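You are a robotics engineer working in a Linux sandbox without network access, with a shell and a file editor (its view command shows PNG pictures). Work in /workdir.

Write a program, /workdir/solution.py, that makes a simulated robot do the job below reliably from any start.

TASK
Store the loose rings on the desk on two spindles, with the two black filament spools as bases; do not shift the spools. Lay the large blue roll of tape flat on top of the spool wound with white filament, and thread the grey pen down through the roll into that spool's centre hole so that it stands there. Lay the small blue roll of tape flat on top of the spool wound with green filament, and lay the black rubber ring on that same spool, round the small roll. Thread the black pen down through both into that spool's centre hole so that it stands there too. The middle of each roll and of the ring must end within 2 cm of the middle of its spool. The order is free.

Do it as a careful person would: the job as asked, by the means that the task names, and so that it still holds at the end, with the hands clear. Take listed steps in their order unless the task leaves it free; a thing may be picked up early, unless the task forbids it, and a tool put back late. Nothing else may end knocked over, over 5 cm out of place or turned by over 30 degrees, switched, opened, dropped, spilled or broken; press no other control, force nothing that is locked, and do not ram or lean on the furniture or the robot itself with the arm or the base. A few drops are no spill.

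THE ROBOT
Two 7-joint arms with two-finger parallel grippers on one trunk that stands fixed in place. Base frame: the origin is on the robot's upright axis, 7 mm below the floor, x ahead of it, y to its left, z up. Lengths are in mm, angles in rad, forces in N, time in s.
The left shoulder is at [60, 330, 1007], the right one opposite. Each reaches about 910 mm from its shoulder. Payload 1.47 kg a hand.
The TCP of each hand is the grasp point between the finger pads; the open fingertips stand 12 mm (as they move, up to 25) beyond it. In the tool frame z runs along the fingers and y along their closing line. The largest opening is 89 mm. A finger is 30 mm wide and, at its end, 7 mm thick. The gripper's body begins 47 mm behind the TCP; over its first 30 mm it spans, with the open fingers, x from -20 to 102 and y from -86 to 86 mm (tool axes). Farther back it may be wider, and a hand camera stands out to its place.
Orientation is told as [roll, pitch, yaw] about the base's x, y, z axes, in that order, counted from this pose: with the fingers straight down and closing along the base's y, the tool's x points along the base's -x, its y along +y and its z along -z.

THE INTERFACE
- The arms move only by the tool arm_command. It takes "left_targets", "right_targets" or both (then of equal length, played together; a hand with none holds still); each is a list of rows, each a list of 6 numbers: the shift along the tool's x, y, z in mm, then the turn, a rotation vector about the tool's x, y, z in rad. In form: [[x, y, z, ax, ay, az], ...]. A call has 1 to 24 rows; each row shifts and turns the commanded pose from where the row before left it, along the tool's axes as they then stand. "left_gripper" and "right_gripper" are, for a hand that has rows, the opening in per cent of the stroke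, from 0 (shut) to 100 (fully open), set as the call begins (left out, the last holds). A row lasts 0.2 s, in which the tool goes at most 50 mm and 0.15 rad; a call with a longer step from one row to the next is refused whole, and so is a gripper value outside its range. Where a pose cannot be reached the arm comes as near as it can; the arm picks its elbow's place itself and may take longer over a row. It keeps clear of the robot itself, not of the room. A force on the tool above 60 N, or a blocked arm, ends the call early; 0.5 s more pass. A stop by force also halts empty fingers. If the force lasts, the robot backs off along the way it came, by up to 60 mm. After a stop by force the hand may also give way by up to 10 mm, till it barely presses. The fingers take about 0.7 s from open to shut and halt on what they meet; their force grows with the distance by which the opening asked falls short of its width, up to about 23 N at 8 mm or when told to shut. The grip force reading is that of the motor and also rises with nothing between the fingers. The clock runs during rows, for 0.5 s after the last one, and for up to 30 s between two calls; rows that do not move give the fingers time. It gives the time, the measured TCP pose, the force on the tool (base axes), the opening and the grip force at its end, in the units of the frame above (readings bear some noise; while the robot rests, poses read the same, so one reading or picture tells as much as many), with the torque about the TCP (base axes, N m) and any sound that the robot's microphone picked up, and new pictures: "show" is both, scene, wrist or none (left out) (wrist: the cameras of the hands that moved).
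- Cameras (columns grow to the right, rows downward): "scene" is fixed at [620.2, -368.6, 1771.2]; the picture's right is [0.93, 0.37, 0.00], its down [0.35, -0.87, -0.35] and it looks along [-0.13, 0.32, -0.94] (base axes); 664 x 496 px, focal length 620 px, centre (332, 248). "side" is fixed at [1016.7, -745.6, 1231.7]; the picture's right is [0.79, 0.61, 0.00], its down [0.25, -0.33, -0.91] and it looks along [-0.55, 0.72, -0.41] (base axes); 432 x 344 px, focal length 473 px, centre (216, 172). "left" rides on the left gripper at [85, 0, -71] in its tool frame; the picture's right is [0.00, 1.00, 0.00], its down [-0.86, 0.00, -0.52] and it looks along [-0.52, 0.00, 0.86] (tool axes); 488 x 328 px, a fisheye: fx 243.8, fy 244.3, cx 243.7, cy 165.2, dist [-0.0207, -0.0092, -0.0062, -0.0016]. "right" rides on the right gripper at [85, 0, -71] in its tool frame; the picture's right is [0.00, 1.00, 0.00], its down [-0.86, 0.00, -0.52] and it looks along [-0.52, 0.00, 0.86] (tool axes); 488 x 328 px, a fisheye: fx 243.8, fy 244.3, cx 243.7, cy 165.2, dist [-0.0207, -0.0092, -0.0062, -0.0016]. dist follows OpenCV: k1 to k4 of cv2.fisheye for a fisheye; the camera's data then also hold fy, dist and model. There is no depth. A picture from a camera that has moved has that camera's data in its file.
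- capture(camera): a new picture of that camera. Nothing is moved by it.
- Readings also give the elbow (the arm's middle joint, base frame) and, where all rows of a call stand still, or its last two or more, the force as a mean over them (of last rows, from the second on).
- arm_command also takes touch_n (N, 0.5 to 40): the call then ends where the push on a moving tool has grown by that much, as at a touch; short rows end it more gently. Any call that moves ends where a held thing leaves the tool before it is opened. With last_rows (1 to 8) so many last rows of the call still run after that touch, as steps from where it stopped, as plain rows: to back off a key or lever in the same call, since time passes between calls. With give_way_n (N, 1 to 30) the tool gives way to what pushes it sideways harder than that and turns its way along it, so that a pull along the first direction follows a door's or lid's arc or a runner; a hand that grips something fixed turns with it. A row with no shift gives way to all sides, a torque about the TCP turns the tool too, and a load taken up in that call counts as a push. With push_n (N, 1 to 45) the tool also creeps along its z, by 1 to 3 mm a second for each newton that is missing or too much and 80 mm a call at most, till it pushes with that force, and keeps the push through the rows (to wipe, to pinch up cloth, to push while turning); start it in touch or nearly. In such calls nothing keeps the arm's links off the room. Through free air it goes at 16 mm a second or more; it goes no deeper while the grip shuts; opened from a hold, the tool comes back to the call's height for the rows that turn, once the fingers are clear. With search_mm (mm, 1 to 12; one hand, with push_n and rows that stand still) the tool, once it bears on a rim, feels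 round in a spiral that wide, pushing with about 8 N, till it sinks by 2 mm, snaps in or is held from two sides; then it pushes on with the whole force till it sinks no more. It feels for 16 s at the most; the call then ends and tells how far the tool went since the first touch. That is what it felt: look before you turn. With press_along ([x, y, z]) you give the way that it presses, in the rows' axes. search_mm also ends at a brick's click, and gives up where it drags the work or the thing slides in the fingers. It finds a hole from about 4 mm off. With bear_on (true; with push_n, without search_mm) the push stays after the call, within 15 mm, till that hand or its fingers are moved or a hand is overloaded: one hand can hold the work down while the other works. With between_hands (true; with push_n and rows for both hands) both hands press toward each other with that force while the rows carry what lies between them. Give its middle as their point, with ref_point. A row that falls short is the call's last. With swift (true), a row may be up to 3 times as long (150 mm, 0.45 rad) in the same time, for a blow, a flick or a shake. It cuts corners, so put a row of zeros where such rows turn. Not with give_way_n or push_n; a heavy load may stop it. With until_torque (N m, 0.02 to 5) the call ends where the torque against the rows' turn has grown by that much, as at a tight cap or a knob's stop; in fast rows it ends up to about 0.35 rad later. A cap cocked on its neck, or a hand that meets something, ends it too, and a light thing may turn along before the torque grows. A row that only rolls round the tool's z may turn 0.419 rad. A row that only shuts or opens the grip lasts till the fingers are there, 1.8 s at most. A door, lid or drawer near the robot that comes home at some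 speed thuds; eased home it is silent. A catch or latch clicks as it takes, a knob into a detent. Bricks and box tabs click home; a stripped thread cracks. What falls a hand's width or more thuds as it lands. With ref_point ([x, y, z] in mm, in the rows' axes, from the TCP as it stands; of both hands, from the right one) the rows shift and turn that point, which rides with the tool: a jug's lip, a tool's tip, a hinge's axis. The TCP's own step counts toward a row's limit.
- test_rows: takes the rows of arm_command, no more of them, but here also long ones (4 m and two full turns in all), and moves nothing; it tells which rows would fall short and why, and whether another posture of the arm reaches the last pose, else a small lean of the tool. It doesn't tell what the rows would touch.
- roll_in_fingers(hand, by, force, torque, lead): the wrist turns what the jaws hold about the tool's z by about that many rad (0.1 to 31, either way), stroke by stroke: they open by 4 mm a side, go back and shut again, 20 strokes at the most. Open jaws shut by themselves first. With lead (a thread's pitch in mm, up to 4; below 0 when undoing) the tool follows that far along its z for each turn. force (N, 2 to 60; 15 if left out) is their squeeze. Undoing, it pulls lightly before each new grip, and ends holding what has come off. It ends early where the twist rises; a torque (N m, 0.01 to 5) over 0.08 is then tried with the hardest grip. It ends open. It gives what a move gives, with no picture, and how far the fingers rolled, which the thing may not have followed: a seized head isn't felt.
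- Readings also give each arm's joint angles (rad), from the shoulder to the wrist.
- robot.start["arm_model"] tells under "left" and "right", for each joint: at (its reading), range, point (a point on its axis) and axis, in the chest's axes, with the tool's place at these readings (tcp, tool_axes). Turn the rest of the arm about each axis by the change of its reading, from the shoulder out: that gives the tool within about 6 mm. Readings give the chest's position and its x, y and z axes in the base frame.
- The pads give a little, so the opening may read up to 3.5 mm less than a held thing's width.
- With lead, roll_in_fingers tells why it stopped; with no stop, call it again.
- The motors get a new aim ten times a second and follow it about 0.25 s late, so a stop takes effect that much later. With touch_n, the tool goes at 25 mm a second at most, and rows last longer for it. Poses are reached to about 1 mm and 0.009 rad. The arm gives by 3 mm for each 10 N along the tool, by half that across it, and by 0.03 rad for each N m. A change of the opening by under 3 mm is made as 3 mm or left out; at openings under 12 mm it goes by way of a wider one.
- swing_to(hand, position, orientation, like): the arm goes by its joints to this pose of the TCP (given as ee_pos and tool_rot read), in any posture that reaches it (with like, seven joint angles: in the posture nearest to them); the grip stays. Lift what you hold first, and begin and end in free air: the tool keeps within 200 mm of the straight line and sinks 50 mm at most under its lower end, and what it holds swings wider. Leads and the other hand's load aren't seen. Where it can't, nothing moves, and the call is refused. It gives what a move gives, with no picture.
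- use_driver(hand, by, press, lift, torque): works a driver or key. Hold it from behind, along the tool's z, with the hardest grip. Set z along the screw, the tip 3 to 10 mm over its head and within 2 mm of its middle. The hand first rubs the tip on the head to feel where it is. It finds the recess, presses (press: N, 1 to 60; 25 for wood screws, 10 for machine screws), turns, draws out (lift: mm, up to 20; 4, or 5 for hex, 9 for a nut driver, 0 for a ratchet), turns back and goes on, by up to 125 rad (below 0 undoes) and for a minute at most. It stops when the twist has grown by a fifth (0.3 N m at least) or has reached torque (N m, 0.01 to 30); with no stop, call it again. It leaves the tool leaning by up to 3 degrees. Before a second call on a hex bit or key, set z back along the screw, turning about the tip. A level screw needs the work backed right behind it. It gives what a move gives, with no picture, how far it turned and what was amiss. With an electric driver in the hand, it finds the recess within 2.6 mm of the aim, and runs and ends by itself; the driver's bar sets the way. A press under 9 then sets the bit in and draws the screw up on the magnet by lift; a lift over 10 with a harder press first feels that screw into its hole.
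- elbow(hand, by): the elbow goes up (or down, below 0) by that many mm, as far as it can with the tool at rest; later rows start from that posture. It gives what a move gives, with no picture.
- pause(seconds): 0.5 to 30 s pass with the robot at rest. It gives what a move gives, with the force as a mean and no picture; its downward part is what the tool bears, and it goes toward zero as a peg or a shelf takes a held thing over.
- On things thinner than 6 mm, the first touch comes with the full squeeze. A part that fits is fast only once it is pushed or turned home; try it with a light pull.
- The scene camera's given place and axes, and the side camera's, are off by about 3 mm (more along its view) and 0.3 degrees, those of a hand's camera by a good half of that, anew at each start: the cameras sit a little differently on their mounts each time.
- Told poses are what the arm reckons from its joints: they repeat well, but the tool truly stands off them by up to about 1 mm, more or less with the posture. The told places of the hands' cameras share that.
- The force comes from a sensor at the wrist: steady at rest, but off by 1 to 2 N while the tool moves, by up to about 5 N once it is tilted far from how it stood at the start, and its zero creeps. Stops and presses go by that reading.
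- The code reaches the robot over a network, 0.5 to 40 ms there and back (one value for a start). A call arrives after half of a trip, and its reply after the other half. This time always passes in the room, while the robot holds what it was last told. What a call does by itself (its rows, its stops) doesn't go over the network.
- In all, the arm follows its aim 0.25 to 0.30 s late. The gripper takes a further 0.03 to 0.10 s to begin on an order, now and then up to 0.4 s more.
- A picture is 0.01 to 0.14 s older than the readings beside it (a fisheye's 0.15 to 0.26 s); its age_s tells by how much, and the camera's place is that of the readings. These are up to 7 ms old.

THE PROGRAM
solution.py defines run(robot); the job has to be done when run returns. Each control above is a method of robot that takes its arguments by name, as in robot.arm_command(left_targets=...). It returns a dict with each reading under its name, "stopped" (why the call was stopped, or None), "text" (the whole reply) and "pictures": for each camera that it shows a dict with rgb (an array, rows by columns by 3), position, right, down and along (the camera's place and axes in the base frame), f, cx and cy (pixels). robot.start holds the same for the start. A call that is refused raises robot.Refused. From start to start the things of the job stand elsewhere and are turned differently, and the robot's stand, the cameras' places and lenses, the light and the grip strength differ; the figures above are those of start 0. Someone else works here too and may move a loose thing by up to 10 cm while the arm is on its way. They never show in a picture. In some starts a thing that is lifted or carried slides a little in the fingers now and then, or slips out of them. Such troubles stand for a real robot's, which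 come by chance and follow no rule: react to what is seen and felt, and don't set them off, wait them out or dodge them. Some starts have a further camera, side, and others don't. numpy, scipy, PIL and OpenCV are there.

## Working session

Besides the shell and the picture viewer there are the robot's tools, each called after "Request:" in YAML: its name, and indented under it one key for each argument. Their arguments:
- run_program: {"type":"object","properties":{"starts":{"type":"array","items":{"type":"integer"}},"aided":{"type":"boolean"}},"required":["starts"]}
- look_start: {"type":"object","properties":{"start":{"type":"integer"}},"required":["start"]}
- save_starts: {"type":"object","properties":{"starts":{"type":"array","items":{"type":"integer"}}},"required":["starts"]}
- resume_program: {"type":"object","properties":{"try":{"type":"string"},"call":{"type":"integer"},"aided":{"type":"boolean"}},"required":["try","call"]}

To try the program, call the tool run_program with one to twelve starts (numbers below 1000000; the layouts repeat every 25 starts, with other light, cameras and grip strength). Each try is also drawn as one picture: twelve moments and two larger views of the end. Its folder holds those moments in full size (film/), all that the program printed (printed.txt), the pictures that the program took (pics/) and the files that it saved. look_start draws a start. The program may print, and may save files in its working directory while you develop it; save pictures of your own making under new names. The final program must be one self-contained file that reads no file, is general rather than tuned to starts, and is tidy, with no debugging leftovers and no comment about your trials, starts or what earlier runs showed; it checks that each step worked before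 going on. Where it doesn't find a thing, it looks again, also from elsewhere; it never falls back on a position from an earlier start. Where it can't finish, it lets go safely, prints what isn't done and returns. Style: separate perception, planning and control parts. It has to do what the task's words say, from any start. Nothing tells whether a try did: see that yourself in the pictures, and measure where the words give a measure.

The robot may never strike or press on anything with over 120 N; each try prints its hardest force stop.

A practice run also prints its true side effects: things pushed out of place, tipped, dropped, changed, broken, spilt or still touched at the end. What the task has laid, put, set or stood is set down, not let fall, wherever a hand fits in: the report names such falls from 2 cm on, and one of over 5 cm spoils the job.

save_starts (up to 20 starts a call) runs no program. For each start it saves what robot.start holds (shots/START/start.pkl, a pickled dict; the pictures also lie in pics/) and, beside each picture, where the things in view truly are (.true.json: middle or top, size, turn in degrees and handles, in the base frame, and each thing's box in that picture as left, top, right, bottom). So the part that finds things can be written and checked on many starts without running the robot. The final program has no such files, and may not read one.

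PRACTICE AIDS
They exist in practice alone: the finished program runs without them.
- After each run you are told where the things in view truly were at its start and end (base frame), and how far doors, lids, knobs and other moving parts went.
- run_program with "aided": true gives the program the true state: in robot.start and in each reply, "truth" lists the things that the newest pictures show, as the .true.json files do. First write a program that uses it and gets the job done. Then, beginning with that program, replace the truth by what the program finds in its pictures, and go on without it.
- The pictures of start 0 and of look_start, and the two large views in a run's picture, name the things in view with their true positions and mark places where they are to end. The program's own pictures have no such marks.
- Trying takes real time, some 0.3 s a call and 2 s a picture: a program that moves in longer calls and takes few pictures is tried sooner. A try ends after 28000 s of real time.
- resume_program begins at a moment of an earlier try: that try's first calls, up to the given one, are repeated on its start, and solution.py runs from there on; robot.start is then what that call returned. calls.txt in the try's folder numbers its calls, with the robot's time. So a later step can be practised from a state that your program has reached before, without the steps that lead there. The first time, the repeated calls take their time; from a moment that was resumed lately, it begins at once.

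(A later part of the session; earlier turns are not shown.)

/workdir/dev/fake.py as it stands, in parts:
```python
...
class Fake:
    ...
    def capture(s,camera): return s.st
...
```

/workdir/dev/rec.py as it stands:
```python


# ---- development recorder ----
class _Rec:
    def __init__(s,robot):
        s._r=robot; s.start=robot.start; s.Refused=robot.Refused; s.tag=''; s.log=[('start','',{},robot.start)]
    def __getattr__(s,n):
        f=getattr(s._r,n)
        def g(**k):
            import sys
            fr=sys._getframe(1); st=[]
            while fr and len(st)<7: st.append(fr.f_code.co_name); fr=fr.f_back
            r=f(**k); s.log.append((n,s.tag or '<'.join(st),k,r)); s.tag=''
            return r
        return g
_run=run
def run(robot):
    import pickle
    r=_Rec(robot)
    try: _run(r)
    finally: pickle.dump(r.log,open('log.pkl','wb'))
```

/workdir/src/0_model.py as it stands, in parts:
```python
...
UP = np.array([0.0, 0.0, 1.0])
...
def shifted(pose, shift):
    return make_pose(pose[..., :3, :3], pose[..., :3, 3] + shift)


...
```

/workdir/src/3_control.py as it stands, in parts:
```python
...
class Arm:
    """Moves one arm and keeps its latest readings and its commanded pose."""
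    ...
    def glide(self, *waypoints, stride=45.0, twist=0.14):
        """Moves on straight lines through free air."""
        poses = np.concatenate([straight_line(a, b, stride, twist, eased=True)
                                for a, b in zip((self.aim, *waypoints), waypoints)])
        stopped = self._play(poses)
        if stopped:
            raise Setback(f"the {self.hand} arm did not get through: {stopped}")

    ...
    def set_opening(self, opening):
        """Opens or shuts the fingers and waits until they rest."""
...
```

View /tmp/ma.png

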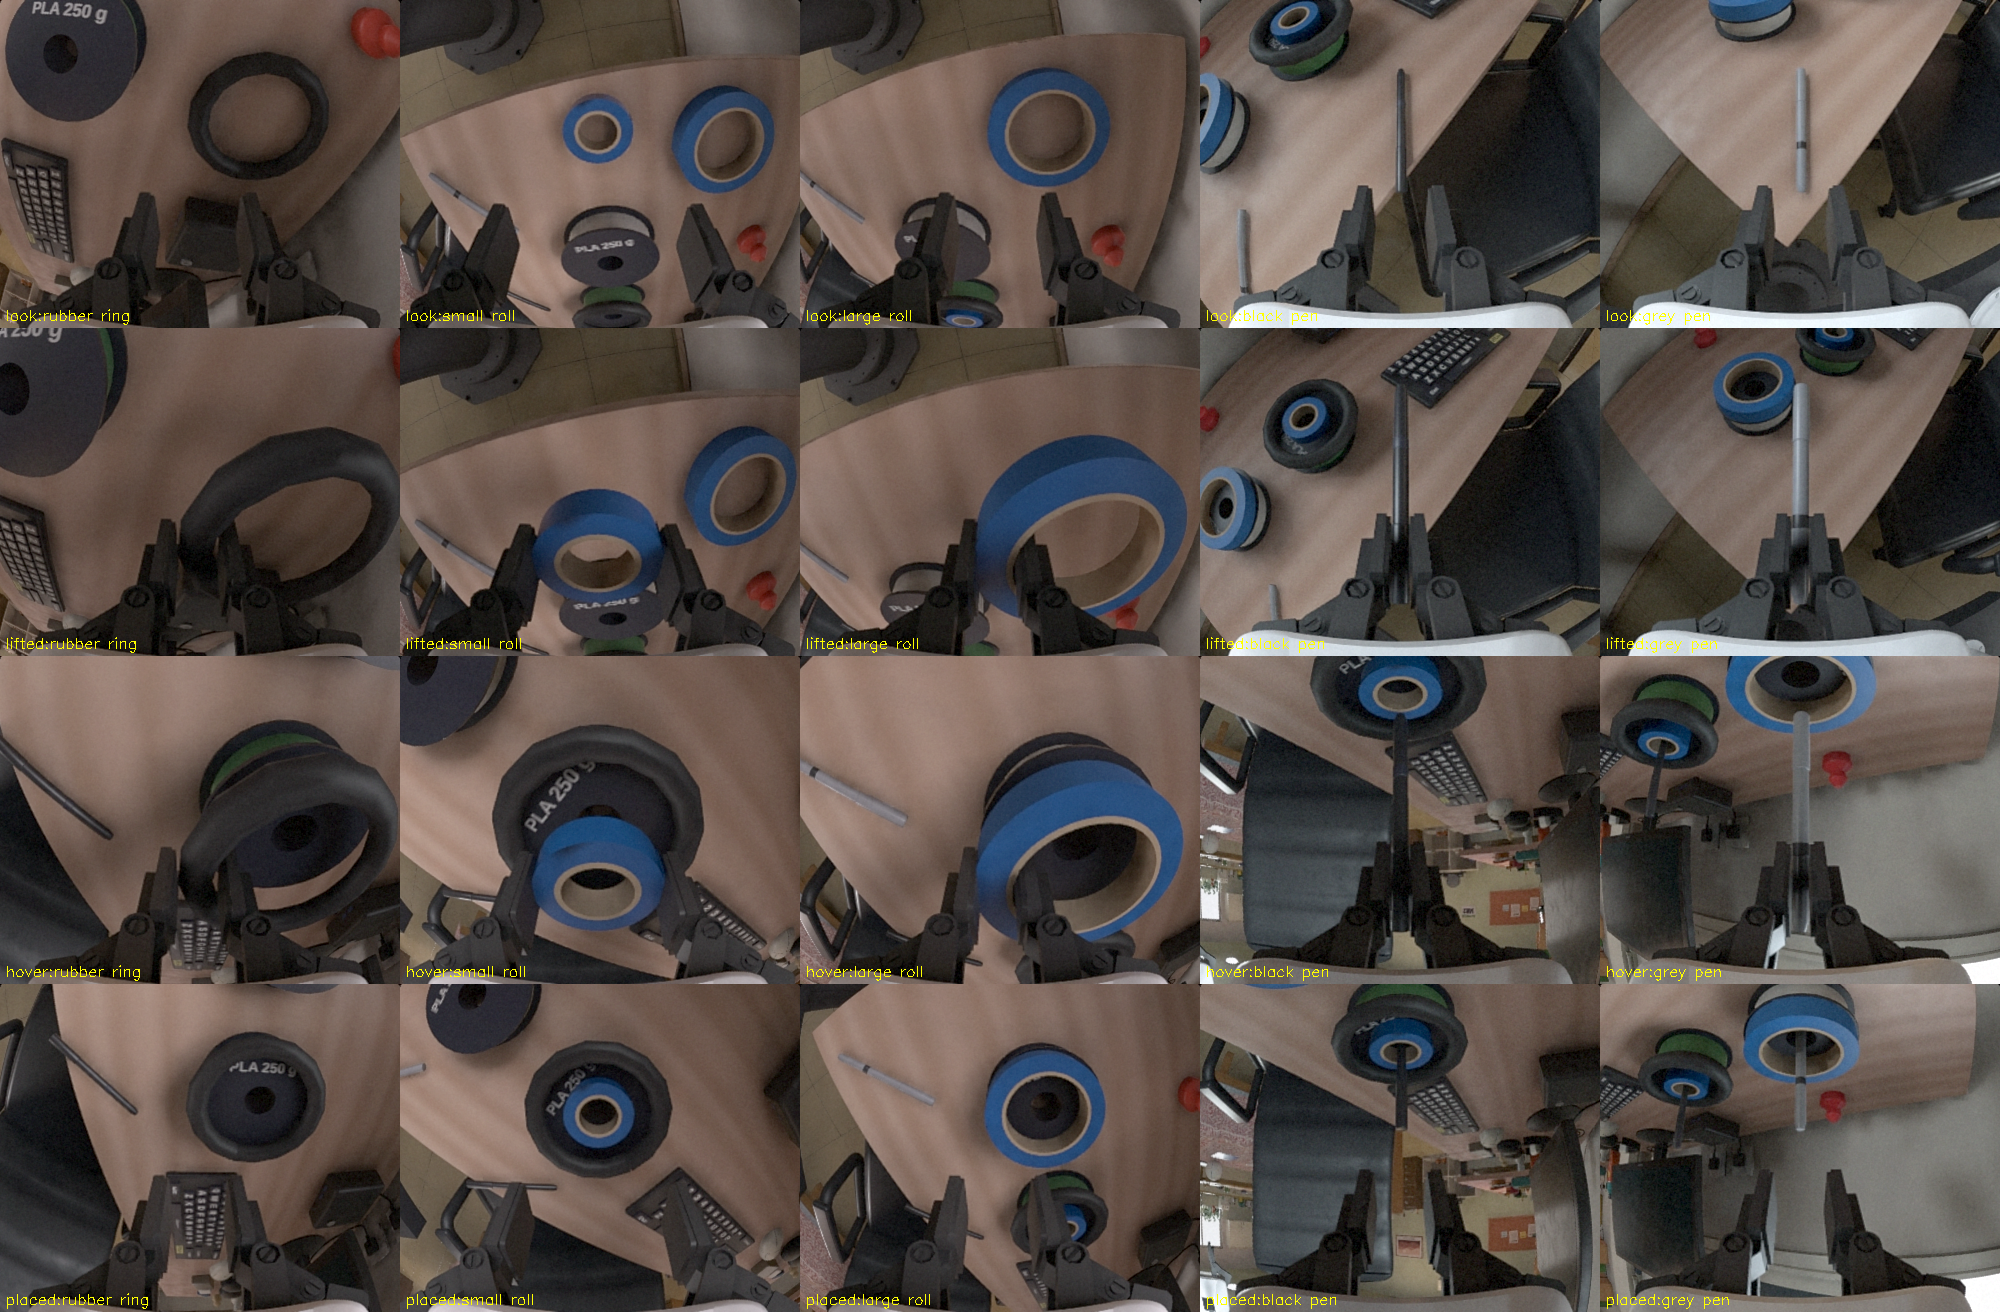

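Request:
run_program:
  starts: [1,2,3,5,7,11,12,13]
  aided: true

```text
start 1: the program ran to its end; ended at 100 s after 79 calls; force stops 0; side effects: pen on the floor; picture: runs/006_start1/film.png
truly, at the start (base frame, mm): masking tape middle [299.0, 668.0, 756.0], turned 85.0 degrees; filament spool middle [489.0, 411.0, 764.0], turned -168.0 degrees; pen middle [352.0, 308.0, 748.0], turned 118.0 degrees; insulating tape middle [306.0, 540.0, 753.0], turned -99.0 degrees; filament spool middle [649.0, 394.0, 764.0], turned 1.0 degrees; ball stand middle [646.0, 604.0, 754.0], turned 1.0 degrees; pen middle [566.0, 291.0, 748.0], turned -171.0 degrees; flannel shirt middle [-147.0, 752.0, 1443.0], turned 0.0 degrees
truly, at the end (base frame, mm): masking tape middle [489.0, 409.0, 796.0], turned 47.0 degrees; filament spool middle [489.0, 411.0, 764.0], turned -168.0 degrees; pen middle [157.0, -389.0, 8.0], turned -80.0 degrees; insulating tape middle [648.0, 393.0, 793.0], turned -9.0 degrees; filament spool middle [647.0, 394.0, 764.0], turned 2.0 degrees; ball stand middle [650.0, 392.0, 794.0], turned -16.0 degrees; pen middle [566.0, 291.0, 748.0], turned -171.0 degrees; flannel shirt middle [-147.0, 752.0, 1443.0], turned 0.0 degrees
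truly, parts that move: keyboard one key slides from 0 (shut) to 3 (open) mm: -0 at the start, -0 to -0 on the way, -0 at the end; keyboard letter q key slides from 0 (shut) to 3 (open) mm: -0 at the start, -0 to -0 on the way, -0 at the end; keyboard two key slides from 0 (shut) to 3 (open) mm: -0 at the start, -0 to -0 on the way, -0 at the end; keyboard letter a key slides from 0 (shut) to 3 (open) mm: -0 at the start, -0 to -0 on the way, -0 at the end; keyboard esc key slides from 0 (shut) to 3 (open) mm: -0 at the start, -0 to -0 on the way, -0 at the end; keyboard letter w key slides from 0 (shut) to 3 (open) mm: -0 at the start, -0 to -0 on the way, -0 at the end; keyboard letter z key slides from 0 (shut) to 3 (open) mm: -0 at the start, -0 to -0 on the way, -0 at the end; keyboard letter s key slides from 0 (shut) to 3 (open) mm: -0 at the start, -0 to -0 on the way, -0 at the end
rubber ring left cost 0.27 lean 0 open 42 plan 0.3s
 touch True -0.7
 w 22.4 22.4 held err [-0.8 -0.7  0.2]
 set True [ 0.2 -0.1 -0.3]
 result [ 1. -2.  0.]
small roll left cost 1.55 lean -10 open 84 plan 0.6s
 w 61.3 61.3 held err [ 0.5 -0.3  0.3]
 set True [ 0.2 -0.1 -0.8]
 result [ 1.  -1.  -0.5]
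large roll left cost 0.88 lean 10 open 42 plan 0.3s
 w 20.4 20.4 held err [-1.3 -1.  -0.3]
 set True [ 0.5 -0.1  1.9]
 result [ 0.  -2.  -0.5]
black pen NO PLAN
grey pen right cost 1.41 lean 45 open 28 plan 0.3s
 touch True -0.0
grey pen SETBACK the right arm did not get through: stopped in row 11 (right hand): the held thing left the tool; the commanded pose is now the measured one
grey pen NO PLAN

start 2: the program ran to its end; ended at 165 s after 121 calls; force stops 0; side effects: none; picture: runs/006_start2/film.png
truly, at the start (base frame, mm): masking tape middle [653.0, 148.0, 758.0], turned -94.0 degrees; filament spool middle [621.0, -76.0, 765.0], turned 48.0 degrees; pen middle [443.0, -73.0, 750.0], turned 54.0 degrees; insulating tape middle [574.0, 43.0, 755.0], turned -134.0 degrees; filament spool middle [668.0, -276.0, 765.0], turned 104.0 degrees; ball stand middle [832.0, -142.0, 755.0], turned -152.0 degrees; pen middle [536.0, -409.0, 750.0], turned -87.0 degrees; keyboard esc key middle [666.0, -445.0, 760.0], slid to -0.0 (shut 0.0, open 3.0); keyboard letter z key middle [690.0, -443.0, 760.0], slid to -0.0 (shut 0.0, open 3.0); keyboard letter a key middle [701.0, -425.0, 760.0], slid to -0.0 (shut 0.0, open 3.0); rubber stress toy middle [766.0, -25.0, 771.0], turned -52.0 degrees; keyboard letter q key middle [714.0, -409.0, 760.0], slid to -0.0 (shut 0.0, open 3.0); keyboard letter x key middle [701.0, -459.0, 760.0], slid to -0.0 (shut 0.0, open 3.0); keyboard one key middle [725.0, -392.0, 760.0], slid to -0.0 (shut 0.0, open 3.0); keyboard letter s key middle [713.0, -441.0, 760.0], slid to -0.0 (shut 0.0, open 3.0); keyboard letter w key middle [725.0, -425.0, 760.0], slid to -0.0 (shut 0.0, open 3.0)
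truly, at the end (base frame, mm): masking tape middle [622.0, -74.0, 798.0], turned -115.0 degrees; filament spool middle [621.0, -76.0, 765.0], turned 48.0 degrees; pen middle [621.0, -75.0, 815.0], turned 65.0 degrees; insulating tape middle [664.0, -274.0, 795.0], turned -94.0 degrees; filament spool middle [663.0, -275.0, 765.0], turned 102.0 degrees; ball stand middle [669.0, -282.0, 795.0], turned 158.0 degrees; pen middle [663.0, -276.0, 815.0], turned 10.0 degrees; flannel shirt middle [437.0, 551.0, 1445.0], turned -52.0 degrees
truly, parts that move: keyboard esc key slides from 0 (shut) to 3 (open) mm: -0 at the start, -0 to -0 on the way, -0 at the end; keyboard letter z key slides from 0 (shut) to 3 (open) mm: -0 at the start, -0 to -0 on the way, -0 at the end; keyboard letter a key slides from 0 (shut) to 3 (open) mm: -0 at the start, -0 to -0 on the way, -0 at the end; keyboard letter q key slides from 0 (shut) to 3 (open) mm: -0 at the start, -0 to -0 on the way, -0 at the end; keyboard letter x key slides from 0 (shut) to 3 (open) mm: -0 at the start, -0 to -0 on the way, -0 at the end; keyboard one key slides from 0 (shut) to 3 (open) mm: -0 at the start, -0 to -0 on the way, -0 at the end; keyboard letter s key slides from 0 (shut) to 3 (open) mm: -0 at the start, -0 to -0 on the way, -0 at the end; keyboard letter w key slides from 0 (shut) to 3 (open) mm: -0 at the start, -0 to -0 on the way, -0 at the end
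rubber ring right cost 1.59 lean -20 open 42 plan 0.3s
 touch True 0.5
 w 20.5 20.5 held err [-0.8 -2.5 -0. ]
 set True [ 0.6  0.7 -0.2]
 result [ 1. -6.  0.]
small roll right cost 0.86 lean -10 open 84 plan 0.7s
empty 0.0
small roll right cost 1.03 lean -10 open 84 plan 0.9s
 w 60.2 60.2 held err [-0.1  0.2 -0.9]
 set True [0.7 0.5 0.5]
 result [1.  1.  0.5]
large roll left cost 0.39 lean 0 open 42 plan 0.3s
 w 20.5 20.5 held err [ 1.3  2.2 -0.9]
 set True [ 0.2 -0.1  0.8]
 result [1.  2.  0.5]
black pen right cost 1.79 lean 45 open 28 plan 0.5s
 touch True 0.6
 w 10.2 10.2 held err [-0.2 -0.3 -0.2]
 set True [ 1.  -0.5  0.4]
 result [ 0. -1.  0.]
grey pen left cost 0.86 lean 45 open 28 plan 0.2s
 touch True 0.6
 w 10.2 9.9 held err [ 0.   0.4 -0.1]
 set True [0.3 0.3 0.3]
 result [0. 1. 0.]

start 3: the program ran to its end; ended at 139 s after 98 calls; force stops 0; side effects: filament green was pushed out of place; picture: runs/006_start3/film.png
truly, at the start (base frame, mm): masking tape middle [614.0, 327.0, 750.0], turned 141.0 degrees; filament spool middle [586.0, 24.0, 757.0], turned -41.0 degrees; pen middle [375.0, -11.0, 742.0], turned -122.0 degrees; insulating tape middle [499.0, 177.0, 747.0], turned 15.0 degrees; filament spool middle [588.0, -201.0, 757.0], turned 45.0 degrees; ball stand middle [806.0, 18.0, 747.0], turned -41.0 degrees; pen middle [368.0, 56.0, 742.0], turned 42.0 degrees
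truly, at the end (base frame, mm): masking tape middle [586.0, 24.0, 790.0], turned 111.0 degrees; filament spool middle [586.0, 24.0, 757.0], turned -41.0 degrees; pen middle [585.0, 24.0, 807.0], turned -40.0 degrees; insulating tape middle [499.0, 177.0, 747.0], turned 15.0 degrees; filament spool middle [568.0, -174.0, 757.0], turned 13.0 degrees; ball stand middle [597.0, -218.0, 776.0], turned -53.0 degrees; pen middle [685.0, -544.0, 524.0], turned -51.0 degrees; flannel shirt middle [312.0, 656.0, 1437.0], turned -41.0 degrees
truly, parts that move: keyboard one key slides from 0 (shut) to 3 (open) mm: -0 at the start, -0 to -0 on the way, -0 at the end; keyboard letter q key slides from 0 (shut) to 3 (open) mm: -0 at the start, -0 to -0 on the way, -0 at the end; keyboard letter a key slides from 0 (shut) to 3 (open) mm: -0 at the start, -0 to -0 on the way, -0 at the end; keyboard two key slides from 0 (shut) to 3 (open) mm: -0 at the start, -0 to -0 on the way, -0 at the end; keyboard esc key slides from 0 (shut) to 3 (open) mm: -0 at the start, -0 to -0 on the way, -0 at the end; keyboard letter z key slides from 0 (shut) to 3 (open) mm: -0 at the start, -0 to -0 on the way, -0 at the end; keyboard letter w key slides from 0 (shut) to 3 (open) mm: -0 at the start, -0 to -0 on the way, -0 at the end; keyboard letter s key slides from 0 (shut) to 3 (open) mm: -0 at the start, -0 to -0 on the way, -0 at the end
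rubber ring left cost 1.86 lean 20 open 42 plan 0.3s
 touch True 0.4
 w 21.1 21.1 held err [-1.  -0.2  0.8]
 set True [ 0.7 -0.6  0.1]
 result [-1. -2. -5.]
small roll NO PLAN
large roll left cost 0.33 lean 0 open 42 plan 0.3s
 w 20.0 20.0 held err [-1.3 -0.2  0.1]
 set True [0.9 0.1 0.4]
 result [0.  0.  0.5]
black pen left cost 1.22 lean 45 open 28 plan 0.2s
 touch True 0.5
 w 10.4 10.4 held err [-1.   5.6 -0.3]
 set True [-0.4  0.2 33.7]
 result [ 117. -370. -283.]
grey pen left cost 1.00 lean 45 open 28 plan 0.2s
 touch True 0.3
empty 0.0
grey pen left cost 0.74 lean 45 open 28 plan 0.2s
 touch True 0.6
 w 10.4 10.4 held err [-0.5  0.4 -0.4]
 set True [ 0.4 -0.6  0.5]
 result [ 0. -1.  0.]

start 5: the program ran to its end; ended at 162 s after 109 calls; force stops 0; side effects: none; picture: runs/006_start5/film.png
truly, at the start (base frame, mm): masking tape middle [588.0, 158.0, 753.0], turned -114.0 degrees; filament spool middle [586.0, -67.0, 761.0], turned -46.0 degrees; pen middle [383.0, -64.0, 745.0], turned 170.0 degrees; insulating tape middle [459.0, 64.0, 750.0], turned 142.0 degrees; filament spool middle [581.0, -334.0, 761.0], turned -27.0 degrees; ball stand middle [786.0, -87.0, 751.0], turned 42.0 degrees; pen middle [514.0, -161.0, 745.0], turned 107.0 degrees; flannel shirt middle [368.0, 587.0, 1440.0], turned -46.0 degrees; keyboard esc key middle [697.0, -380.0, 756.0], slid to -0.0 (shut 0.0, open 3.0); keyboard letter z key middle [721.0, -376.0, 756.0], slid to -0.0 (shut 0.0, open 3.0); keyboard letter a key middle [731.0, -357.0, 756.0], slid to -0.0 (shut 0.0, open 3.0); keyboard letter x key middle [734.0, -391.0, 756.0], slid to -0.0 (shut 0.0, open 3.0); keyboard letter q key middle [742.0, -340.0, 756.0], slid to -0.0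 (shut 0.0, open 3.0); keyboard letter s key middle [743.0, -372.0, 756.0], slid to -0.0 (shut 0.0, open 3.0); keyboard letter c key middle [747.0, -406.0, 756.0], slid to -0.0 (shut 0.0, open 3.0); keyboard one key middle [751.0, -322.0, 756.0], slid to -0.0 (shut 0.0, open 3.0)
truly, at the end (base frame, mm): masking tape middle [585.0, -69.0, 793.0], turned -135.0 degrees; filament spool middle [586.0, -67.0, 761.0], turned -46.0 degrees; pen middle [586.0, -65.0, 811.0], turned -117.0 degrees; insulating tape middle [580.0, -334.0, 790.0], turned 88.0 degrees; filament spool middle [581.0, -334.0, 761.0], turned -27.0 degrees; ball stand middle [579.0, -334.0, 791.0], turned 17.0 degrees; pen middle [582.0, -335.0, 811.0], turned 120.0 degrees; flannel shirt middle [368.0, 587.0, 1440.0], turned -46.0 degrees
truly, parts that move: keyboard esc key slides from 0 (shut) to 3 (open) mm: -0 at the start, -0 to -0 on the way, -0 at the end; keyboard letter z key slides from 0 (shut) to 3 (open) mm: -0 at the start, -0 to -0 on the way, -0 at the end; keyboard letter a key slides from 0 (shut) to 3 (open) mm: -0 at the start, -0 to -0 on the way, -0 at the end; keyboard letter x key slides from 0 (shut) to 3 (open) mm: -0 at the start, -0 to -0 on the way, -0 at the end; keyboard letter q key slides from 0 (shut) to 3 (open) mm: -0 at the start, -0 to -0 on the way, -0 at the end; keyboard letter s key slides from 0 (shut) to 3 (open) mm: -0 at the start, -0 to -0 on the way, -0 at the end; keyboard letter c key slides from 0 (shut) to 3 (open) mm: -0 at the start, -0 to -0 on the way, -0 at the end; keyboard one key slides from 0 (shut) to 3 (open) mm: -0 at the start, -0 to -0 on the way, -0 at the end
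rubber ring right cost 1.34 lean 0 open 42 plan 0.4s
 touch True 0.3
 w 21.2 21.2 held err [-2.  -0.4 -0.5]
 set True [-0.3 -0.5  0. ]
 result [-2.  0.  0.]
small roll right cost 0.42 lean 0 open 84 plan 0.6s
 w 61.5 61.5 held err [-0.8 -0.   0.1]
 set True [ 0.2 -0.1 -0.6]
 result [-1.   0.  -0.5]
large roll left cost 0.41 lean 0 open 42 plan 0.6s
 w 20.0 20.0 held err [-1.2 -1.3 -0.2]
 set True [ 0.3 -0.6 -0.2]
 result [-1.  -2.  -0.5]
black pen right cost 2.86 lean 22 open 28 plan 0.3s
 touch True 0.2
 w 10.5 10.5 held err [0.7 0.4 0.2]
 set True [ 0.  -0.5 -0.4]
 result [ 1. -1.  0.]
grey pen right cost 1.27 lean 45 open 28 plan 0.2s
 touch True 0.3
 w 10.5 10.5 held err [ 0.1  0.9 -1.2]
 set True [0.4 0.5 0.9]
 result [0. 2. 0.]

start 7: the program ran to its end; ended at 161 s after 110 calls; force stops 0; side effects: none; picture: runs/006_start7/film.png
truly, at the start (base frame, mm): masking tape middle [691.0, 175.0, 756.0], turned -46.0 degrees; filament spool middle [567.0, -61.0, 764.0], turned 55.0 degrees; pen middle [436.0, 30.0, 748.0], turned -133.0 degrees; insulating tape middle [527.0, 158.0, 753.0], turned 155.0 degrees; filament spool middle [620.0, -245.0, 764.0], turned -76.0 degrees; ball stand middle [806.0, -70.0, 754.0], turned -49.0 degrees; pen middle [423.0, -212.0, 748.0], turned 128.0 degrees; keyboard esc key middle [683.0, -352.0, 759.0], slid to -0.0 (shut 0.0, open 3.0); keyboard letter z key middle [707.0, -350.0, 759.0], slid to -0.0 (shut 0.0, open 3.0); keyboard letter a key middle [718.0, -331.0, 759.0], slid to -0.0 (shut 0.0, open 3.0); keyboard letter x key middle [719.0, -365.0, 759.0], slid to -0.0 (shut 0.0, open 3.0); keyboard letter q key middle [730.0, -315.0, 759.0], slid to -0.0 (shut 0.0, open 3.0); keyboard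 letter s key middle [730.0, -347.0, 759.0], slid to -0.0 (shut 0.0, open 3.0); keyboard one key middle [740.0, -297.0, 759.0], slid to -0.0 (shut 0.0, open 3.0); keyboard letter w key middle [742.0, -330.0, 759.0], slid to -0.0 (shut 0.0, open 3.0); keyboard letter c key middle [731.0, -380.0, 759.0], slid to -0.0 (shut 0.0, open 3.0)
truly, at the end (base frame, mm): masking tape middle [565.0, -61.0, 796.0], turned -65.0 degrees; filament spool middle [567.0, -61.0, 764.0], turned 55.0 degrees; pen middle [567.0, -61.0, 814.0], turned 80.0 degrees; insulating tape middle [620.0, -245.0, 793.0], turned 100.0 degrees; filament spool middle [620.0, -244.0, 764.0], turned -76.0 degrees; ball stand middle [622.0, -251.0, 794.0], turned -106.0 degrees; pen middle [620.0, -247.0, 814.0], turned 63.0 degrees; flannel shirt middle [408.0, 631.0, 1443.0], turned -49.0 degrees
truly, parts that move: keyboard esc key slides from 0 (shut) to 3 (open) mm: -0 at the start, -0 to -0 on the way, -0 at the end; keyboard letter z key slides from 0 (shut) to 3 (open) mm: -0 at the start, -0 to -0 on the way, -0 at the end; keyboard letter a key slides from 0 (shut) to 3 (open) mm: -0 at the start, -0 to -0 on the way, -0 at the end; keyboard letter x key slides from 0 (shut) to 3 (open) mm: -0 at the start, -0 to -0 on the way, -0 at the end; keyboard letter q key slides from 0 (shut) to 3 (open) mm: -0 at the start, -0 to -0 on the way, -0 at the end; keyboard letter s key slides from 0 (shut) to 3 (open) mm: -0 at the start, -0 to -0 on the way, -0 at the end; keyboard one key slides from 0 (shut) to 3 (open) mm: -0 at the start, -0 to -0 on the way, -0 at the end; keyboard letter w key slides from 0 (shut) to 3 (open) mm: -0 at the start, -0 to -0 on the way, -0 at the end
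rubber ring right cost 1.70 lean -20 open 42 plan 0.3s
 touch True 0.2
 w 21.3 21.3 held err [-1.1 -1.9  0.6]
 set True [ 0.4  0.2 -0.5]
 result [ 2. -6.  0.]
small roll right cost 1.07 lean -10 open 84 plan 1.0s
 w 60.8 60.8 held err [-0.7  0.2  0.2]
 set True [ 0.6 -0.4 -0.8]
 result [ 0.  -1.  -0.5]
large roll left cost 0.37 lean 0 open 42 plan 0.3s
 w 18.8 18.8 held err [-1.6 -0.1 -0.2]
 set True [ 0.2 -0.1 -0.4]
 result [-2.   0.  -0.5]
black pen right cost 1.18 lean 45 open 28 plan 0.2s
 touch True 0.1
 w 10.4 10.4 held err [-0.4 -0.6 -0.4]
 set True [ 0.7 -0.6  0.2]
 result [ 0. -3.  0.]
grey pen left cost 0.98 lean 45 open 28 plan 0.2s
 touch True -0.4
 w 10.4 10.4 held err [ 0.  -0.5  1.7]
 set True [-0.5  0.2 -1.5]
 result [0. 0. 0.]

start 11: the program ran to its end; ended at 178 s after 123 calls; force stops 0; side effects: none; picture: runs/006_start11/film.png
truly, at the start (base frame, mm): masking tape middle [668.0, 236.0, 746.0], turned 33.0 degrees; filament spool middle [602.0, 17.0, 754.0], turned -147.0 degrees; pen middle [402.0, 18.0, 738.0], turned 90.0 degrees; insulating tape middle [486.0, 167.0, 743.0], turned -84.0 degrees; filament spool middle [674.0, -148.0, 754.0], turned 152.0 degrees; ball stand middle [839.0, -36.0, 744.0], turned -41.0 degrees; pen middle [461.0, -179.0, 738.0], turned 106.0 degrees; flannel shirt middle [335.0, 624.0, 1433.0], turned -44.0 degrees; keyboard esc key middle [701.0, -330.0, 749.0], slid to -0.0 (shut 0.0, open 3.0); keyboard letter z key middle [725.0, -325.0, 749.0], slid to -0.0 (shut 0.0, open 3.0); keyboard letter a key middle [734.0, -306.0, 749.0], slid to -0.0 (shut 0.0, open 3.0); keyboard letter q key middle [744.0, -288.0, 749.0], slid to -0.0 (shut 0.0, open 3.0); keyboard one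 key middle [753.0, -269.0, 749.0], slid to -0.0 (shut 0.0, open 3.0)
truly, at the end (base frame, mm): masking tape middle [600.0, 16.0, 786.0], turned 9.0 degrees; filament spool middle [602.0, 17.0, 754.0], turned -147.0 degrees; pen middle [603.0, 19.0, 804.0], turned -150.0 degrees; insulating tape middle [674.0, -148.0, 783.0], turned -107.0 degrees; filament spool middle [674.0, -148.0, 754.0], turned 152.0 degrees; ball stand middle [671.0, -145.0, 784.0], turned 8.0 degrees; pen middle [674.0, -149.0, 804.0], turned 133.0 degrees; flannel shirt middle [335.0, 624.0, 1433.0], turned -44.0 degrees
truly, parts that move: keyboard esc key slides from 0 (shut) to 3 (open) mm: -0 at the start, -0 to -0 on the way, -0 at the end; keyboard letter z key slides from 0 (shut) to 3 (open) mm: -0 at the start, -0 to -0 on the way, -0 at the end; keyboard letter a key slides from 0 (shut) to 3 (open) mm: -0 at the start, -0 to -0 on the way, -0 at the end; keyboard letter q key slides from 0 (shut) to 3 (open) mm: -0 at the start, -0 to -0 on the way, -0 at the end; keyboard one key slides from 0 (shut) to 3 (open) mm: -0 at the start, -0 to -0 on the way, -0 at the end; keyboard two key slides from 0 (shut) to 3 (open) mm: -0 at the start, -0 to -0 on the way, -0 at the end; keyboard letter w key slides from 0 (shut) to 3 (open) mm: -0 at the start, -0 to -0 on the way, -0 at the end; keyboard three key slides from 0 (shut) to 3 (open) mm: -0 at the start, -0 to -0 on the way, -0 at the end
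rubber ring right cost 2.78 lean 35 open 42 plan 0.2s
 touch True -0.5
 w 19.2 19.2 held err [-1.  -0.1 -0.5]
 set True [-0.3 -0.6 -0.1]
 result [-3.  3.  0.]
small roll right cost 0.33 lean 0 open 84 plan 0.2s
empty 21.6
small roll right cost 0.22 lean 0 open 84 plan 0.3s
 w 61.6 61.6 held err [-0.  -0.1  0. ]
 set True [ 0.5  0.2 -0.4]
 result [ 0.   0.  -0.5]
large roll left cost 0.33 lean 0 open 42 plan 0.2s
 w 19.6 19.6 held err [-2.3  0.1  0. ]
 set True [ 0.1 -0.6 -0.5]
 result [-2.  -1.  -0.5]
black pen right cost 0.93 lean 45 open 28 plan 0.2s
 touch True -0.0
 w 10.3 10.3 held err [ 0.2 -1.3 -0.4]
 set True [-0.   0.1 -0.4]
 result [-1. -1.  0.]
grey pen right cost 1.12 lean 45 open 28 plan 0.2s
 touch True -0.3
 w 10.3 10.3 held err [-0.2  0.5 -0.6]
 set True [ 0.2  0.2 -0.1]
 result [1. 2. 0.]

start 12: the program ran to its end; ended at 188 s after 136 calls; force stops 0; side effects: none; picture: runs/006_start12/film.png
truly, at the start (base frame, mm): masking tape middle [737.0, 252.0, 750.0], turned 12.0 degrees; filament spool middle [654.0, 59.0, 757.0], turned 34.0 degrees; pen middle [419.0, 39.0, 742.0], turned -103.0 degrees; insulating tape middle [552.0, 199.0, 747.0], turned 82.0 degrees; filament spool middle [665.0, -230.0, 757.0], turned 138.0 degrees; ball stand middle [813.0, -42.0, 747.0], turned 34.0 degrees; pen middle [531.0, -86.0, 742.0], turned 2.0 degrees; keyboard esc key middle [744.0, -296.0, 752.0], slid to -0.0 (shut 0.0, open 3.0)
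truly, at the end (base frame, mm): masking tape middle [652.0, 60.0, 790.0], turned -5.0 degrees; filament spool middle [654.0, 59.0, 757.0], turned 34.0 degrees; pen middle [653.0, 59.0, 807.0], turned -160.0 degrees; insulating tape middle [663.0, -231.0, 787.0], turned -64.0 degrees; filament spool middle [665.0, -230.0, 757.0], turned 138.0 degrees; ball stand middle [664.0, -231.0, 787.0], turned -21.0 degrees; pen middle [665.0, -229.0, 807.0], turned -54.0 degrees; flannel shirt middle [418.0, 672.0, 1437.0], turned -46.0 degrees
truly, parts that move: keyboard esc key slides from 0 (shut) to 3 (open) mm: -0 at the start, -0 to -0 on the way, -0 at the end; keyboard one key slides from 0 (shut) to 3 (open) mm: -0 at the start, -0 to -0 on the way, -0 at the end; keyboard letter q key slides from 0 (shut) to 3 (open) mm: -0 at the start, -0 to -0 on the way, -0 at the end; keyboard letter a key slides from 0 (shut) to 3 (open) mm: -0 at the start, -0 to -0 on the way, -0 at the end; keyboard two key slides from 0 (shut) to 3 (open) mm: -0 at the start, -0 to -0 on the way, -0 at the end; keyboard letter w key slides from 0 (shut) to 3 (open) mm: -0 at the start, -0 to -0 on the way, -0 at the end; keyboard letter z key slides from 0 (shut) to 3 (open) mm: -0 at the start, -0 to -0 on the way, -0 at the end; keyboard letter s key slides from 0 (shut) to 3 (open) mm: -0 at the start, -0 to -0 on the way, -0 at the end
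rubber ring right cost 2.00 lean -20 open 42 plan 0.3s
 touch True 1.7
 w 21.1 21.1 held err [-0.7 -1.3  0.6]
 set True [-0.  -0.6  0. ]
 result [-1. -1.  0.]
small roll right cost 1.19 lean -10 open 84 plan 0.6s
 w 61.2 60.7 held err [-1.  -0.5  0. ]
 set True [-0.1  0.2  0.7]
 result [-2.  -1.   0.5]
large roll left cost 0.42 lean 0 open 42 plan 0.4s
 w 19.6 18.7 held err [-1.3  1.1 -0.7]
 set True [0.  0.3 7.1]
 result [-2.   1.   0.5]
black pen left cost 1.46 lean 45 open 28 plan 0.2s
 touch True 0.6
 w 10.3 10.3 held err [-0.6 -0.4 -0.8]
 set True [0.9 0.6 0.9]
 result [0. 1. 0.]
grey pen left cost 0.95 lean 45 open 28 plan 0.2s
 touch True 0.8
empty 0.0
grey pen left cost 1.12 lean 38 open 28 plan 0.3s
 touch True 0.8
 w 10.3 10.3 held err [-0.  -0.6  0. ]
 set True [ 0.  -0.   0.3]
grey pen SETBACK the left arm did not get through: it fell short
grey pen left cost 5.59 lean 45 open 18 plan 0.2s
 touch True 60.5
empty 0.0

start 13: the program ran to its end; ended at 143 s after 102 calls; force stops 0; side effects: pen on the floor; picture: runs/006_start13/film.png
truly, at the start (base frame, mm): masking tape middle [634.0, 30.0, 756.0], turned -92.0 degrees; filament spool middle [513.0, -133.0, 763.0], turned 137.0 degrees; pen middle [519.0, 77.0, 748.0], turned -151.0 degrees; insulating tape middle [375.0, -76.0, 753.0], turned -32.0 degrees; filament spool middle [644.0, -322.0, 763.0], turned 87.0 degrees; ball stand middle [792.0, -194.0, 753.0], turned 52.0 degrees; pen middle [447.0, -243.0, 748.0], turned -78.0 degrees
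truly, at the end (base frame, mm): masking tape middle [512.0, -131.0, 796.0], turned -108.0 degrees; filament spool middle [513.0, -133.0, 763.0], turned 137.0 degrees; pen middle [515.0, -136.0, 813.0], turned -40.0 degrees; insulating tape middle [640.0, -319.0, 793.0], turned -66.0 degrees; filament spool middle [641.0, -318.0, 763.0], turned 87.0 degrees; ball stand middle [644.0, -331.0, 793.0], turned 35.0 degrees; pen middle [264.0, 221.0, 8.0], turned -114.0 degrees; flannel shirt middle [427.0, 552.0, 1443.0], turned -49.0 degrees
truly, parts that move: keyboard esc key slides from 0 (shut) to 3 (open) mm: -0 at the start, -0 to -0 on the way, -0 at the end; keyboard one key slides from 0 (shut) to 3 (open) mm: -0 at the start, -0 to -0 on the way, -0 at the end; keyboard letter q key slides from 0 (shut) to 3 (open) mm: -0 at the start, -0 to -0 on the way, -0 at the end; keyboard letter a key slides from 0 (shut) to 3 (open) mm: -0 at the start, -0 to -0 on the way, -0 at the end; keyboard letter z key slides from 0 (shut) to 3 (open) mm: -0 at the start, -0 to -0 on the way, -0 at the end; keyboard letter w key slides from 0 (shut) to 3 (open) mm: -0 at the start, -0 to -0 on the way, -0 at the end; keyboard two key slides from 0 (shut) to 3 (open) mm: -0 at the start, -0 to -0 on the way, -0 at the end; keyboard letter s key slides from 0 (shut) to 3 (open) mm: -0 at the start, -0 to -0 on the way, -0 at the end
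rubber ring right cost 0.64 lean 0 open 42 plan 0.3s
 touch True 1.2
 w 22.1 22.1 held err [-1.7 -0.1 -0. ]
 set True [-0.1 -0.1 -0.2]
 result [ 0. -9.  0.]
small roll right cost 2.30 lean 35 open 84 plan 1.9s
 w 60.0 60.0 held err [-1.   0.1 -0.5]
 set True [-0.2 -0.4  0.6]
 result [-1.  -1.   0.5]
large roll left cost 0.40 lean 0 open 42 plan 0.6s
 w 19.2 19.2 held err [-0.6  2.7 -0.6]
 set True [-0.2 -0.7  0.9]
 result [-1.   2.   0.5]
black pen right cost 0.88 lean 45 open 28 plan 0.2s
 touch True 0.6
black pen SETBACK the right arm did not get through: stopped in row 8 (right hand): the held thing left the tool; the commanded pose is now the measured one
black pen NO PLAN
grey pen left cost 1.33 lean 45 open 28 plan 0.2s
 touch True 0.4
 w 10.4 10.4 held err [-0.2  0.1  0.6]
 set True [-0.3 -0.6  0. ]
 result [ 2. -3.  0.]
```

```bash
cd /workdir; cat > /tmp/a.py <<'E'
import pickle,numpy as np,sys
def get(r,n): return [(x['centre'],x['yaw'],x['tilt']) for x in r['truth'] if x['name']==n]
for s in (2,3,13,11):
  L=pickle.load(open(f'runs/006_start{s}/log.pkl','rb')); print('==',s); last=None; on=False; t=0;c=0
  for n,tag,k,r in L:
    t=r.get('t',t)
    if tag=='hover:rubber ring': on=True
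    g=(get(r,'ball stand'),get(r,'filament spool')[1:])
    if on and g!=last and g[0] and g[1] and c<11:
        h='left' if 'left_targets' in k else 'right'; c+=1
        print('  ',t,tag[:20],r.get(h+'_width'),str(g).replace('.0','')); last=g
print('moves')
for s,nm in ((2,'insulating tape'),(3,'pen'),(11,'insulating tape'),(12,'pen')):
  L=pickle.load(open(f'runs/006_start{s}/log.pkl','rb')); 
  i=[i for i,x in enumerate(L) if x[1]=='look:'+('grey pen' if nm=='pen' else 'small roll')][0]; h=L[i][2]['camera']; print('==',s)
  for n,tag,k,r in [L[i-1]]+L[i+1:i+3]: print('  ',r.get('t'),r.get(h+'_ee_pos'),get(r,nm)[:1])
E
python3 /tmp/a.py
```

```text
== 2
   25.2 hover:rubber ring None ([([667, -279, 815], 157, 1)], [([668, -276, 765], 104, 0)])
   26.9 _command<_play<feel< 20.5 ([([667, -278, 800], 157, 1)], [([668, -276, 765], 104, 0)])
   29.2 _command<_play<feel< 20.5 ([([668, -278, 796], 157, 1)], [([668, -276, 765], 104, 0)])
   30.4 _command<set_opening 28.5 ([([668, -277, 795], 157, 0)], [([668, -276, 765], 104, 0)])
   32.7 _command<_play<glide 28.5 ([([669, -282, 795], 158, 0)], [([663, -275, 765], 102, 0)])
== 3
   29.2 hover:rubber ring None ([([587, -201, 807], -61, 0)], [([588, -201, 757], 45, 0)])
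   30.9 _command<_play<feel< 21.1 ([([587, -201, 791], -61, 0)], [([588, -201, 757], 45, 0)])
   33.2 _command<_play<feel< 21.1 ([([588, -201, 788], -61, 0)], [([588, -201, 757], 45, 0)])
   34.3 _command<set_opening 28.0 ([([588, -201, 787], -61, 0)], [([588, -201, 757], 45, 0)])
   36.8 _command<_play<glide 28.0 ([([587, -203, 782], -52, 35)], [([568, -174, 757], 13, 0)])
   84.3 _command<_play<glide 10.4 ([([596, -216, 776], -53, 29)], [([568, -174, 757], 13, 0)])
   87.8 _command<_play<feel< 10.4 ([([597, -218, 776], -53, 28)], [([568, -174, 757], 13, 0)])
== 13
   25.1 hover:rubber ring None ([([642, -322, 812], 43, 0)], [([644, -322, 763], 87, 0)])
   26.6 _command<_play<feel< 22.1 ([([642, -322, 798], 43, 0)], [([644, -322, 763], 87, 0)])
   28.7 _command<_play<feel< 22.1 ([([642, -322, 793], 43, 0)], [([643, -320, 763], 87, 0)])
   29.9 _command<set_opening 28.0 ([([645, -332, 793], 35, 1)], [([641, -318, 763], 87, 0)])
   32.2 _command<_play<glide 28.0 ([([644, -331, 793], 35, 1)], [([641, -318, 763], 87, 0)])
== 11
   29.6 hover:rubber ring None ([([673, -148, 804], 9, 0)], [([674, -148, 754], 152, 0)])
   31.4 _command<_play<feel< 19.2 ([([673, -147, 789], 9, 0)], [([674, -148, 754], 152, 0)])
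   33.7 _command<_play<feel< 19.2 ([([673, -148, 784], 9, 0)], [([674, -148, 754], 152, 0)])
   34.9 _command<set_opening 28.1 ([([671, -145, 784], 8, 0)], [([674, -148, 754], 152, 0)])
moves
== 2
   36.1 [562.8, 49.6, 892.6] [([574.0, 43.0, 755.0], -134.0, 0)]
   37.2 [575.8, 42.2, 809.1] [([556.0, 36.0, 755.0], -134.0, 0)]
   39.2 [575.3, 42.6, 777.6] [([511.0, 21.0, 755.0], -134.0, 0)]
== 3
   95.7 [317.3, -104.1, 860.3] [([375.0, -11.0, 742.0], -122.0, 0)]
   96.8 [349.2, -53.1, 800.5] [([378.0, 43.0, 742.0], -122.0, 0)]
   98.8 [349.1, -53.0, 770.6] [([379.0, 48.0, 742.0], -122.0, 0)]
== 11
   40.9 [486.1, 167.4, 880.3] [([486.0, 167.0, 743.0], -84.0, 0)]
   42.1 [485.6, 167.4, 794.8] [([537.0, 192.0, 743.0], -85.0, 0)]
   44.1 [486.5, 167.9, 766.2] [([537.0, 192.0, 743.0], -85.0, 0)]
== 12
   127.0 [394.5, -67.3, 860.8] [([419.0, 39.0, 742.0], -103.0, 0)]
   128.2 [408.2, -8.9, 801.4] [([419.0, 36.0, 742.0], -103.0, 0)]
   130.1 [407.9, -8.3, 770.0] [([429.0, -37.0, 742.0], -103.0, 0)]
```

```bash
cd /workdir; sed -n 14,24p runs/006_start3/calls.txt | tr '\n' ';'; echo;  sed -n 14,24p runs/006_start13/calls.txt | tr '\n' ';'
cat > dev/e3.py <<'E'
def run(robot):
    h='left'; arm=Arm(robot,h)
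    def show(t):
        r=[x for x in robot.log if 't' in x[3]][-1][3]
        print(t,r['t'],r[h+'_ft_force'],r[h+'_width'],str([(x['centre'],x['yaw'],x['tilt']) for x in r['truth'] if x['name'] in('ball stand','filament spool') and x['centre'][1]<-100]).replace('.0',''))
    show('s'); robot.capture(camera='side'); robot.capture(camera=h)
    arm.set_opening(28); show('open'); robot.capture(camera=h)
    for i in range(3): robot.pause(seconds=1); show('wait')
    for i in range(6):
        arm.glide(shifted(arm.aim,UP*4)); show('up')
        if i in(1,3): robot.capture(camera=h)
    robot.capture(camera='side')
E
cat src/0_model.py src/2_planning.py src/3_control.py dev/e3.py dev/rec.py > solution.py
```

```text
14 21.9 s arm_command;15 23.2 s arm_command;16 24.2 s arm_command;17 24.2 s capture;18 25.6 s arm_command;19 25.6 s capture;20 29.2 s arm_command;21 29.2 s capture;22 30.9 s arm_command;23 33.2 s arm_command;24 34.3 s arm_command;
14 18.7 s arm_command;15 20.1 s arm_command;16 21.0 s arm_command;17 21.0 s capture;18 22.4 s arm_command;19 22.5 s capture;20 25.1 s arm_command;21 25.1 s capture;22 26.6 s arm_command;23 28.7 s arm_command;24 29.9 s arm_command;
```

Request:
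resume_program:
  try: "runs/006_start3"
  call: 23
  aided: true

```text
start 3: the program ran to its end; ended at 44 s after 16 calls; force stops 0; side effects: none; picture: runs/007_start3/film.png
truly, at the start (base frame, mm): masking tape middle [614.0, 327.0, 750.0], turned 141.0 degrees; filament spool middle [586.0, 24.0, 757.0], turned -41.0 degrees; pen middle [375.0, -11.0, 742.0], turned -122.0 degrees; insulating tape middle [499.0, 177.0, 747.0], turned 15.0 degrees; filament spool middle [588.0, -201.0, 757.0], turned 45.0 degrees; ball stand middle [806.0, 18.0, 747.0], turned -41.0 degrees; pen middle [368.0, 56.0, 742.0], turned 42.0 degrees
truly, at the end (base frame, mm): masking tape middle [614.0, 327.0, 750.0], turned 141.0 degrees; filament spool middle [586.0, 24.0, 757.0], turned -41.0 degrees; pen middle [375.0, -11.0, 742.0], turned -122.0 degrees; insulating tape middle [499.0, 177.0, 747.0], turned 15.0 degrees; filament spool middle [589.0, -201.0, 757.0], turned 46.0 degrees; ball stand middle [586.0, -205.0, 787.0], turned -62.0 degrees; pen middle [368.0, 56.0, 742.0], turned 42.0 degrees; keyboard esc key middle [724.0, -279.0, 752.0], slid to -0.0 (shut 0.0, open 3.0); keyboard letter z key middle [748.0, -273.0, 752.0], slid to -0.0 (shut 0.0, open 3.0); keyboard letter a key middle [755.0, -253.0, 752.0], slid to -0.0 (shut 0.0, open 3.0); keyboard letter q key middle [765.0, -235.0, 752.0], slid to -0.0 (shut 0.0, open 3.0); keyboard one key middle [773.0, -216.0, 752.0], slid to -0.0 (shut 0.0, open 3.0); keyboard letter x key middle [762.0, -286.0, 752.0], slid to -0.0 (shut 0.0, open 3.0); keyboard letter s key middle [769.0, -267.0, 752.0], slid to -0.0 (shut 0.0, open 3.0); keyboard letter w key middle [779.0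, -249.0, 752.0], slid to -0.0 (shut 0.0, open 3.0); keyboard two key middle [787.0, -229.0, 752.0], slid to -0.0 (shut 0.0, open 3.0)
truly, parts that move: keyboard one key slides from 0 (shut) to 3 (open) mm: -0 at the start, -0 to -0 on the way, -0 at the end; keyboard letter q key slides from 0 (shut) to 3 (open) mm: -0 at the start, -0 to -0 on the way, -0 at the end; keyboard letter a key slides from 0 (shut) to 3 (open) mm: -0 at the start, -0 to -0 on the way, -0 at the end; keyboard two key slides from 0 (shut) to 3 (open) mm: -0 at the start, -0 to -0 on the way, -0 at the end; keyboard esc key slides from 0 (shut) to 3 (open) mm: -0 at the start, -0 to -0 on the way, -0 at the end; keyboard letter z key slides from 0 (shut) to 3 (open) mm: -0 at the start, -0 to -0 on the way, -0 at the end; keyboard letter w key slides from 0 (shut) to 3 (open) mm: -0 at the start, -0 to -0 on the way, -0 at the end; keyboard letter s key slides from 0 (shut) to 3 (open) mm: -0 at the start, -0 to -0 on the way, -0 at the end
s 33.2 [-0.3, 0.1, 0.9] 21.1 [([588, -201, 757], 45, 0), ([588, -201, 788], -61, 0)]
open 34.4 [0.0, 0.1, 0.3] 28.0 [([589, -201, 757], 46, 0), ([586, -205, 787], -62, 0)]
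wait 35.9 [0.1, 0.0, 0.2] 28.0 [([589, -201, 757], 46, 0), ([586, -205, 787], -62, 0)]
wait 37.4 [-0.1, 0.1, 0.1] 28.0 [([589, -201, 757], 46, 0), ([586, -205, 787], -62, 0)]
wait 39.0 [-0.2, -0.1, 0.0] 28.0 [([589, -201, 757], 46, 0), ([586, -205, 787], -62, 0)]
up 39.7 [-0.2, -0.3, -0.1] 28.0 [([589, -201, 757], 46, 0), ([586, -205, 787], -62, 0)]
up 40.5 [0.0, -0.1, 0.0] 28.0 [([589, -201, 757], 46, 0), ([586, -205, 787], -62, 0)]
up 41.2 [-0.2, 0.0, 0.1] 28.0 [([589, -201, 757], 46, 0), ([586, -205, 787], -62, 0)]
up 42.0 [0.1, -0.1, -0.2] 28.0 [([589, -201, 757], 46, 0), ([586, -205, 787], -62, 0)]
up 42.7 [-0.1, 0.1, -0.2] 28.0 [([589, -201, 757], 46, 0), ([586, -205, 787], -62, 0)]
up 43.5 [-0.2, 0.0, 0.1] 28.0 [([589, -201, 757], 46, 0), ([586, -205, 787], -62, 0)]
```

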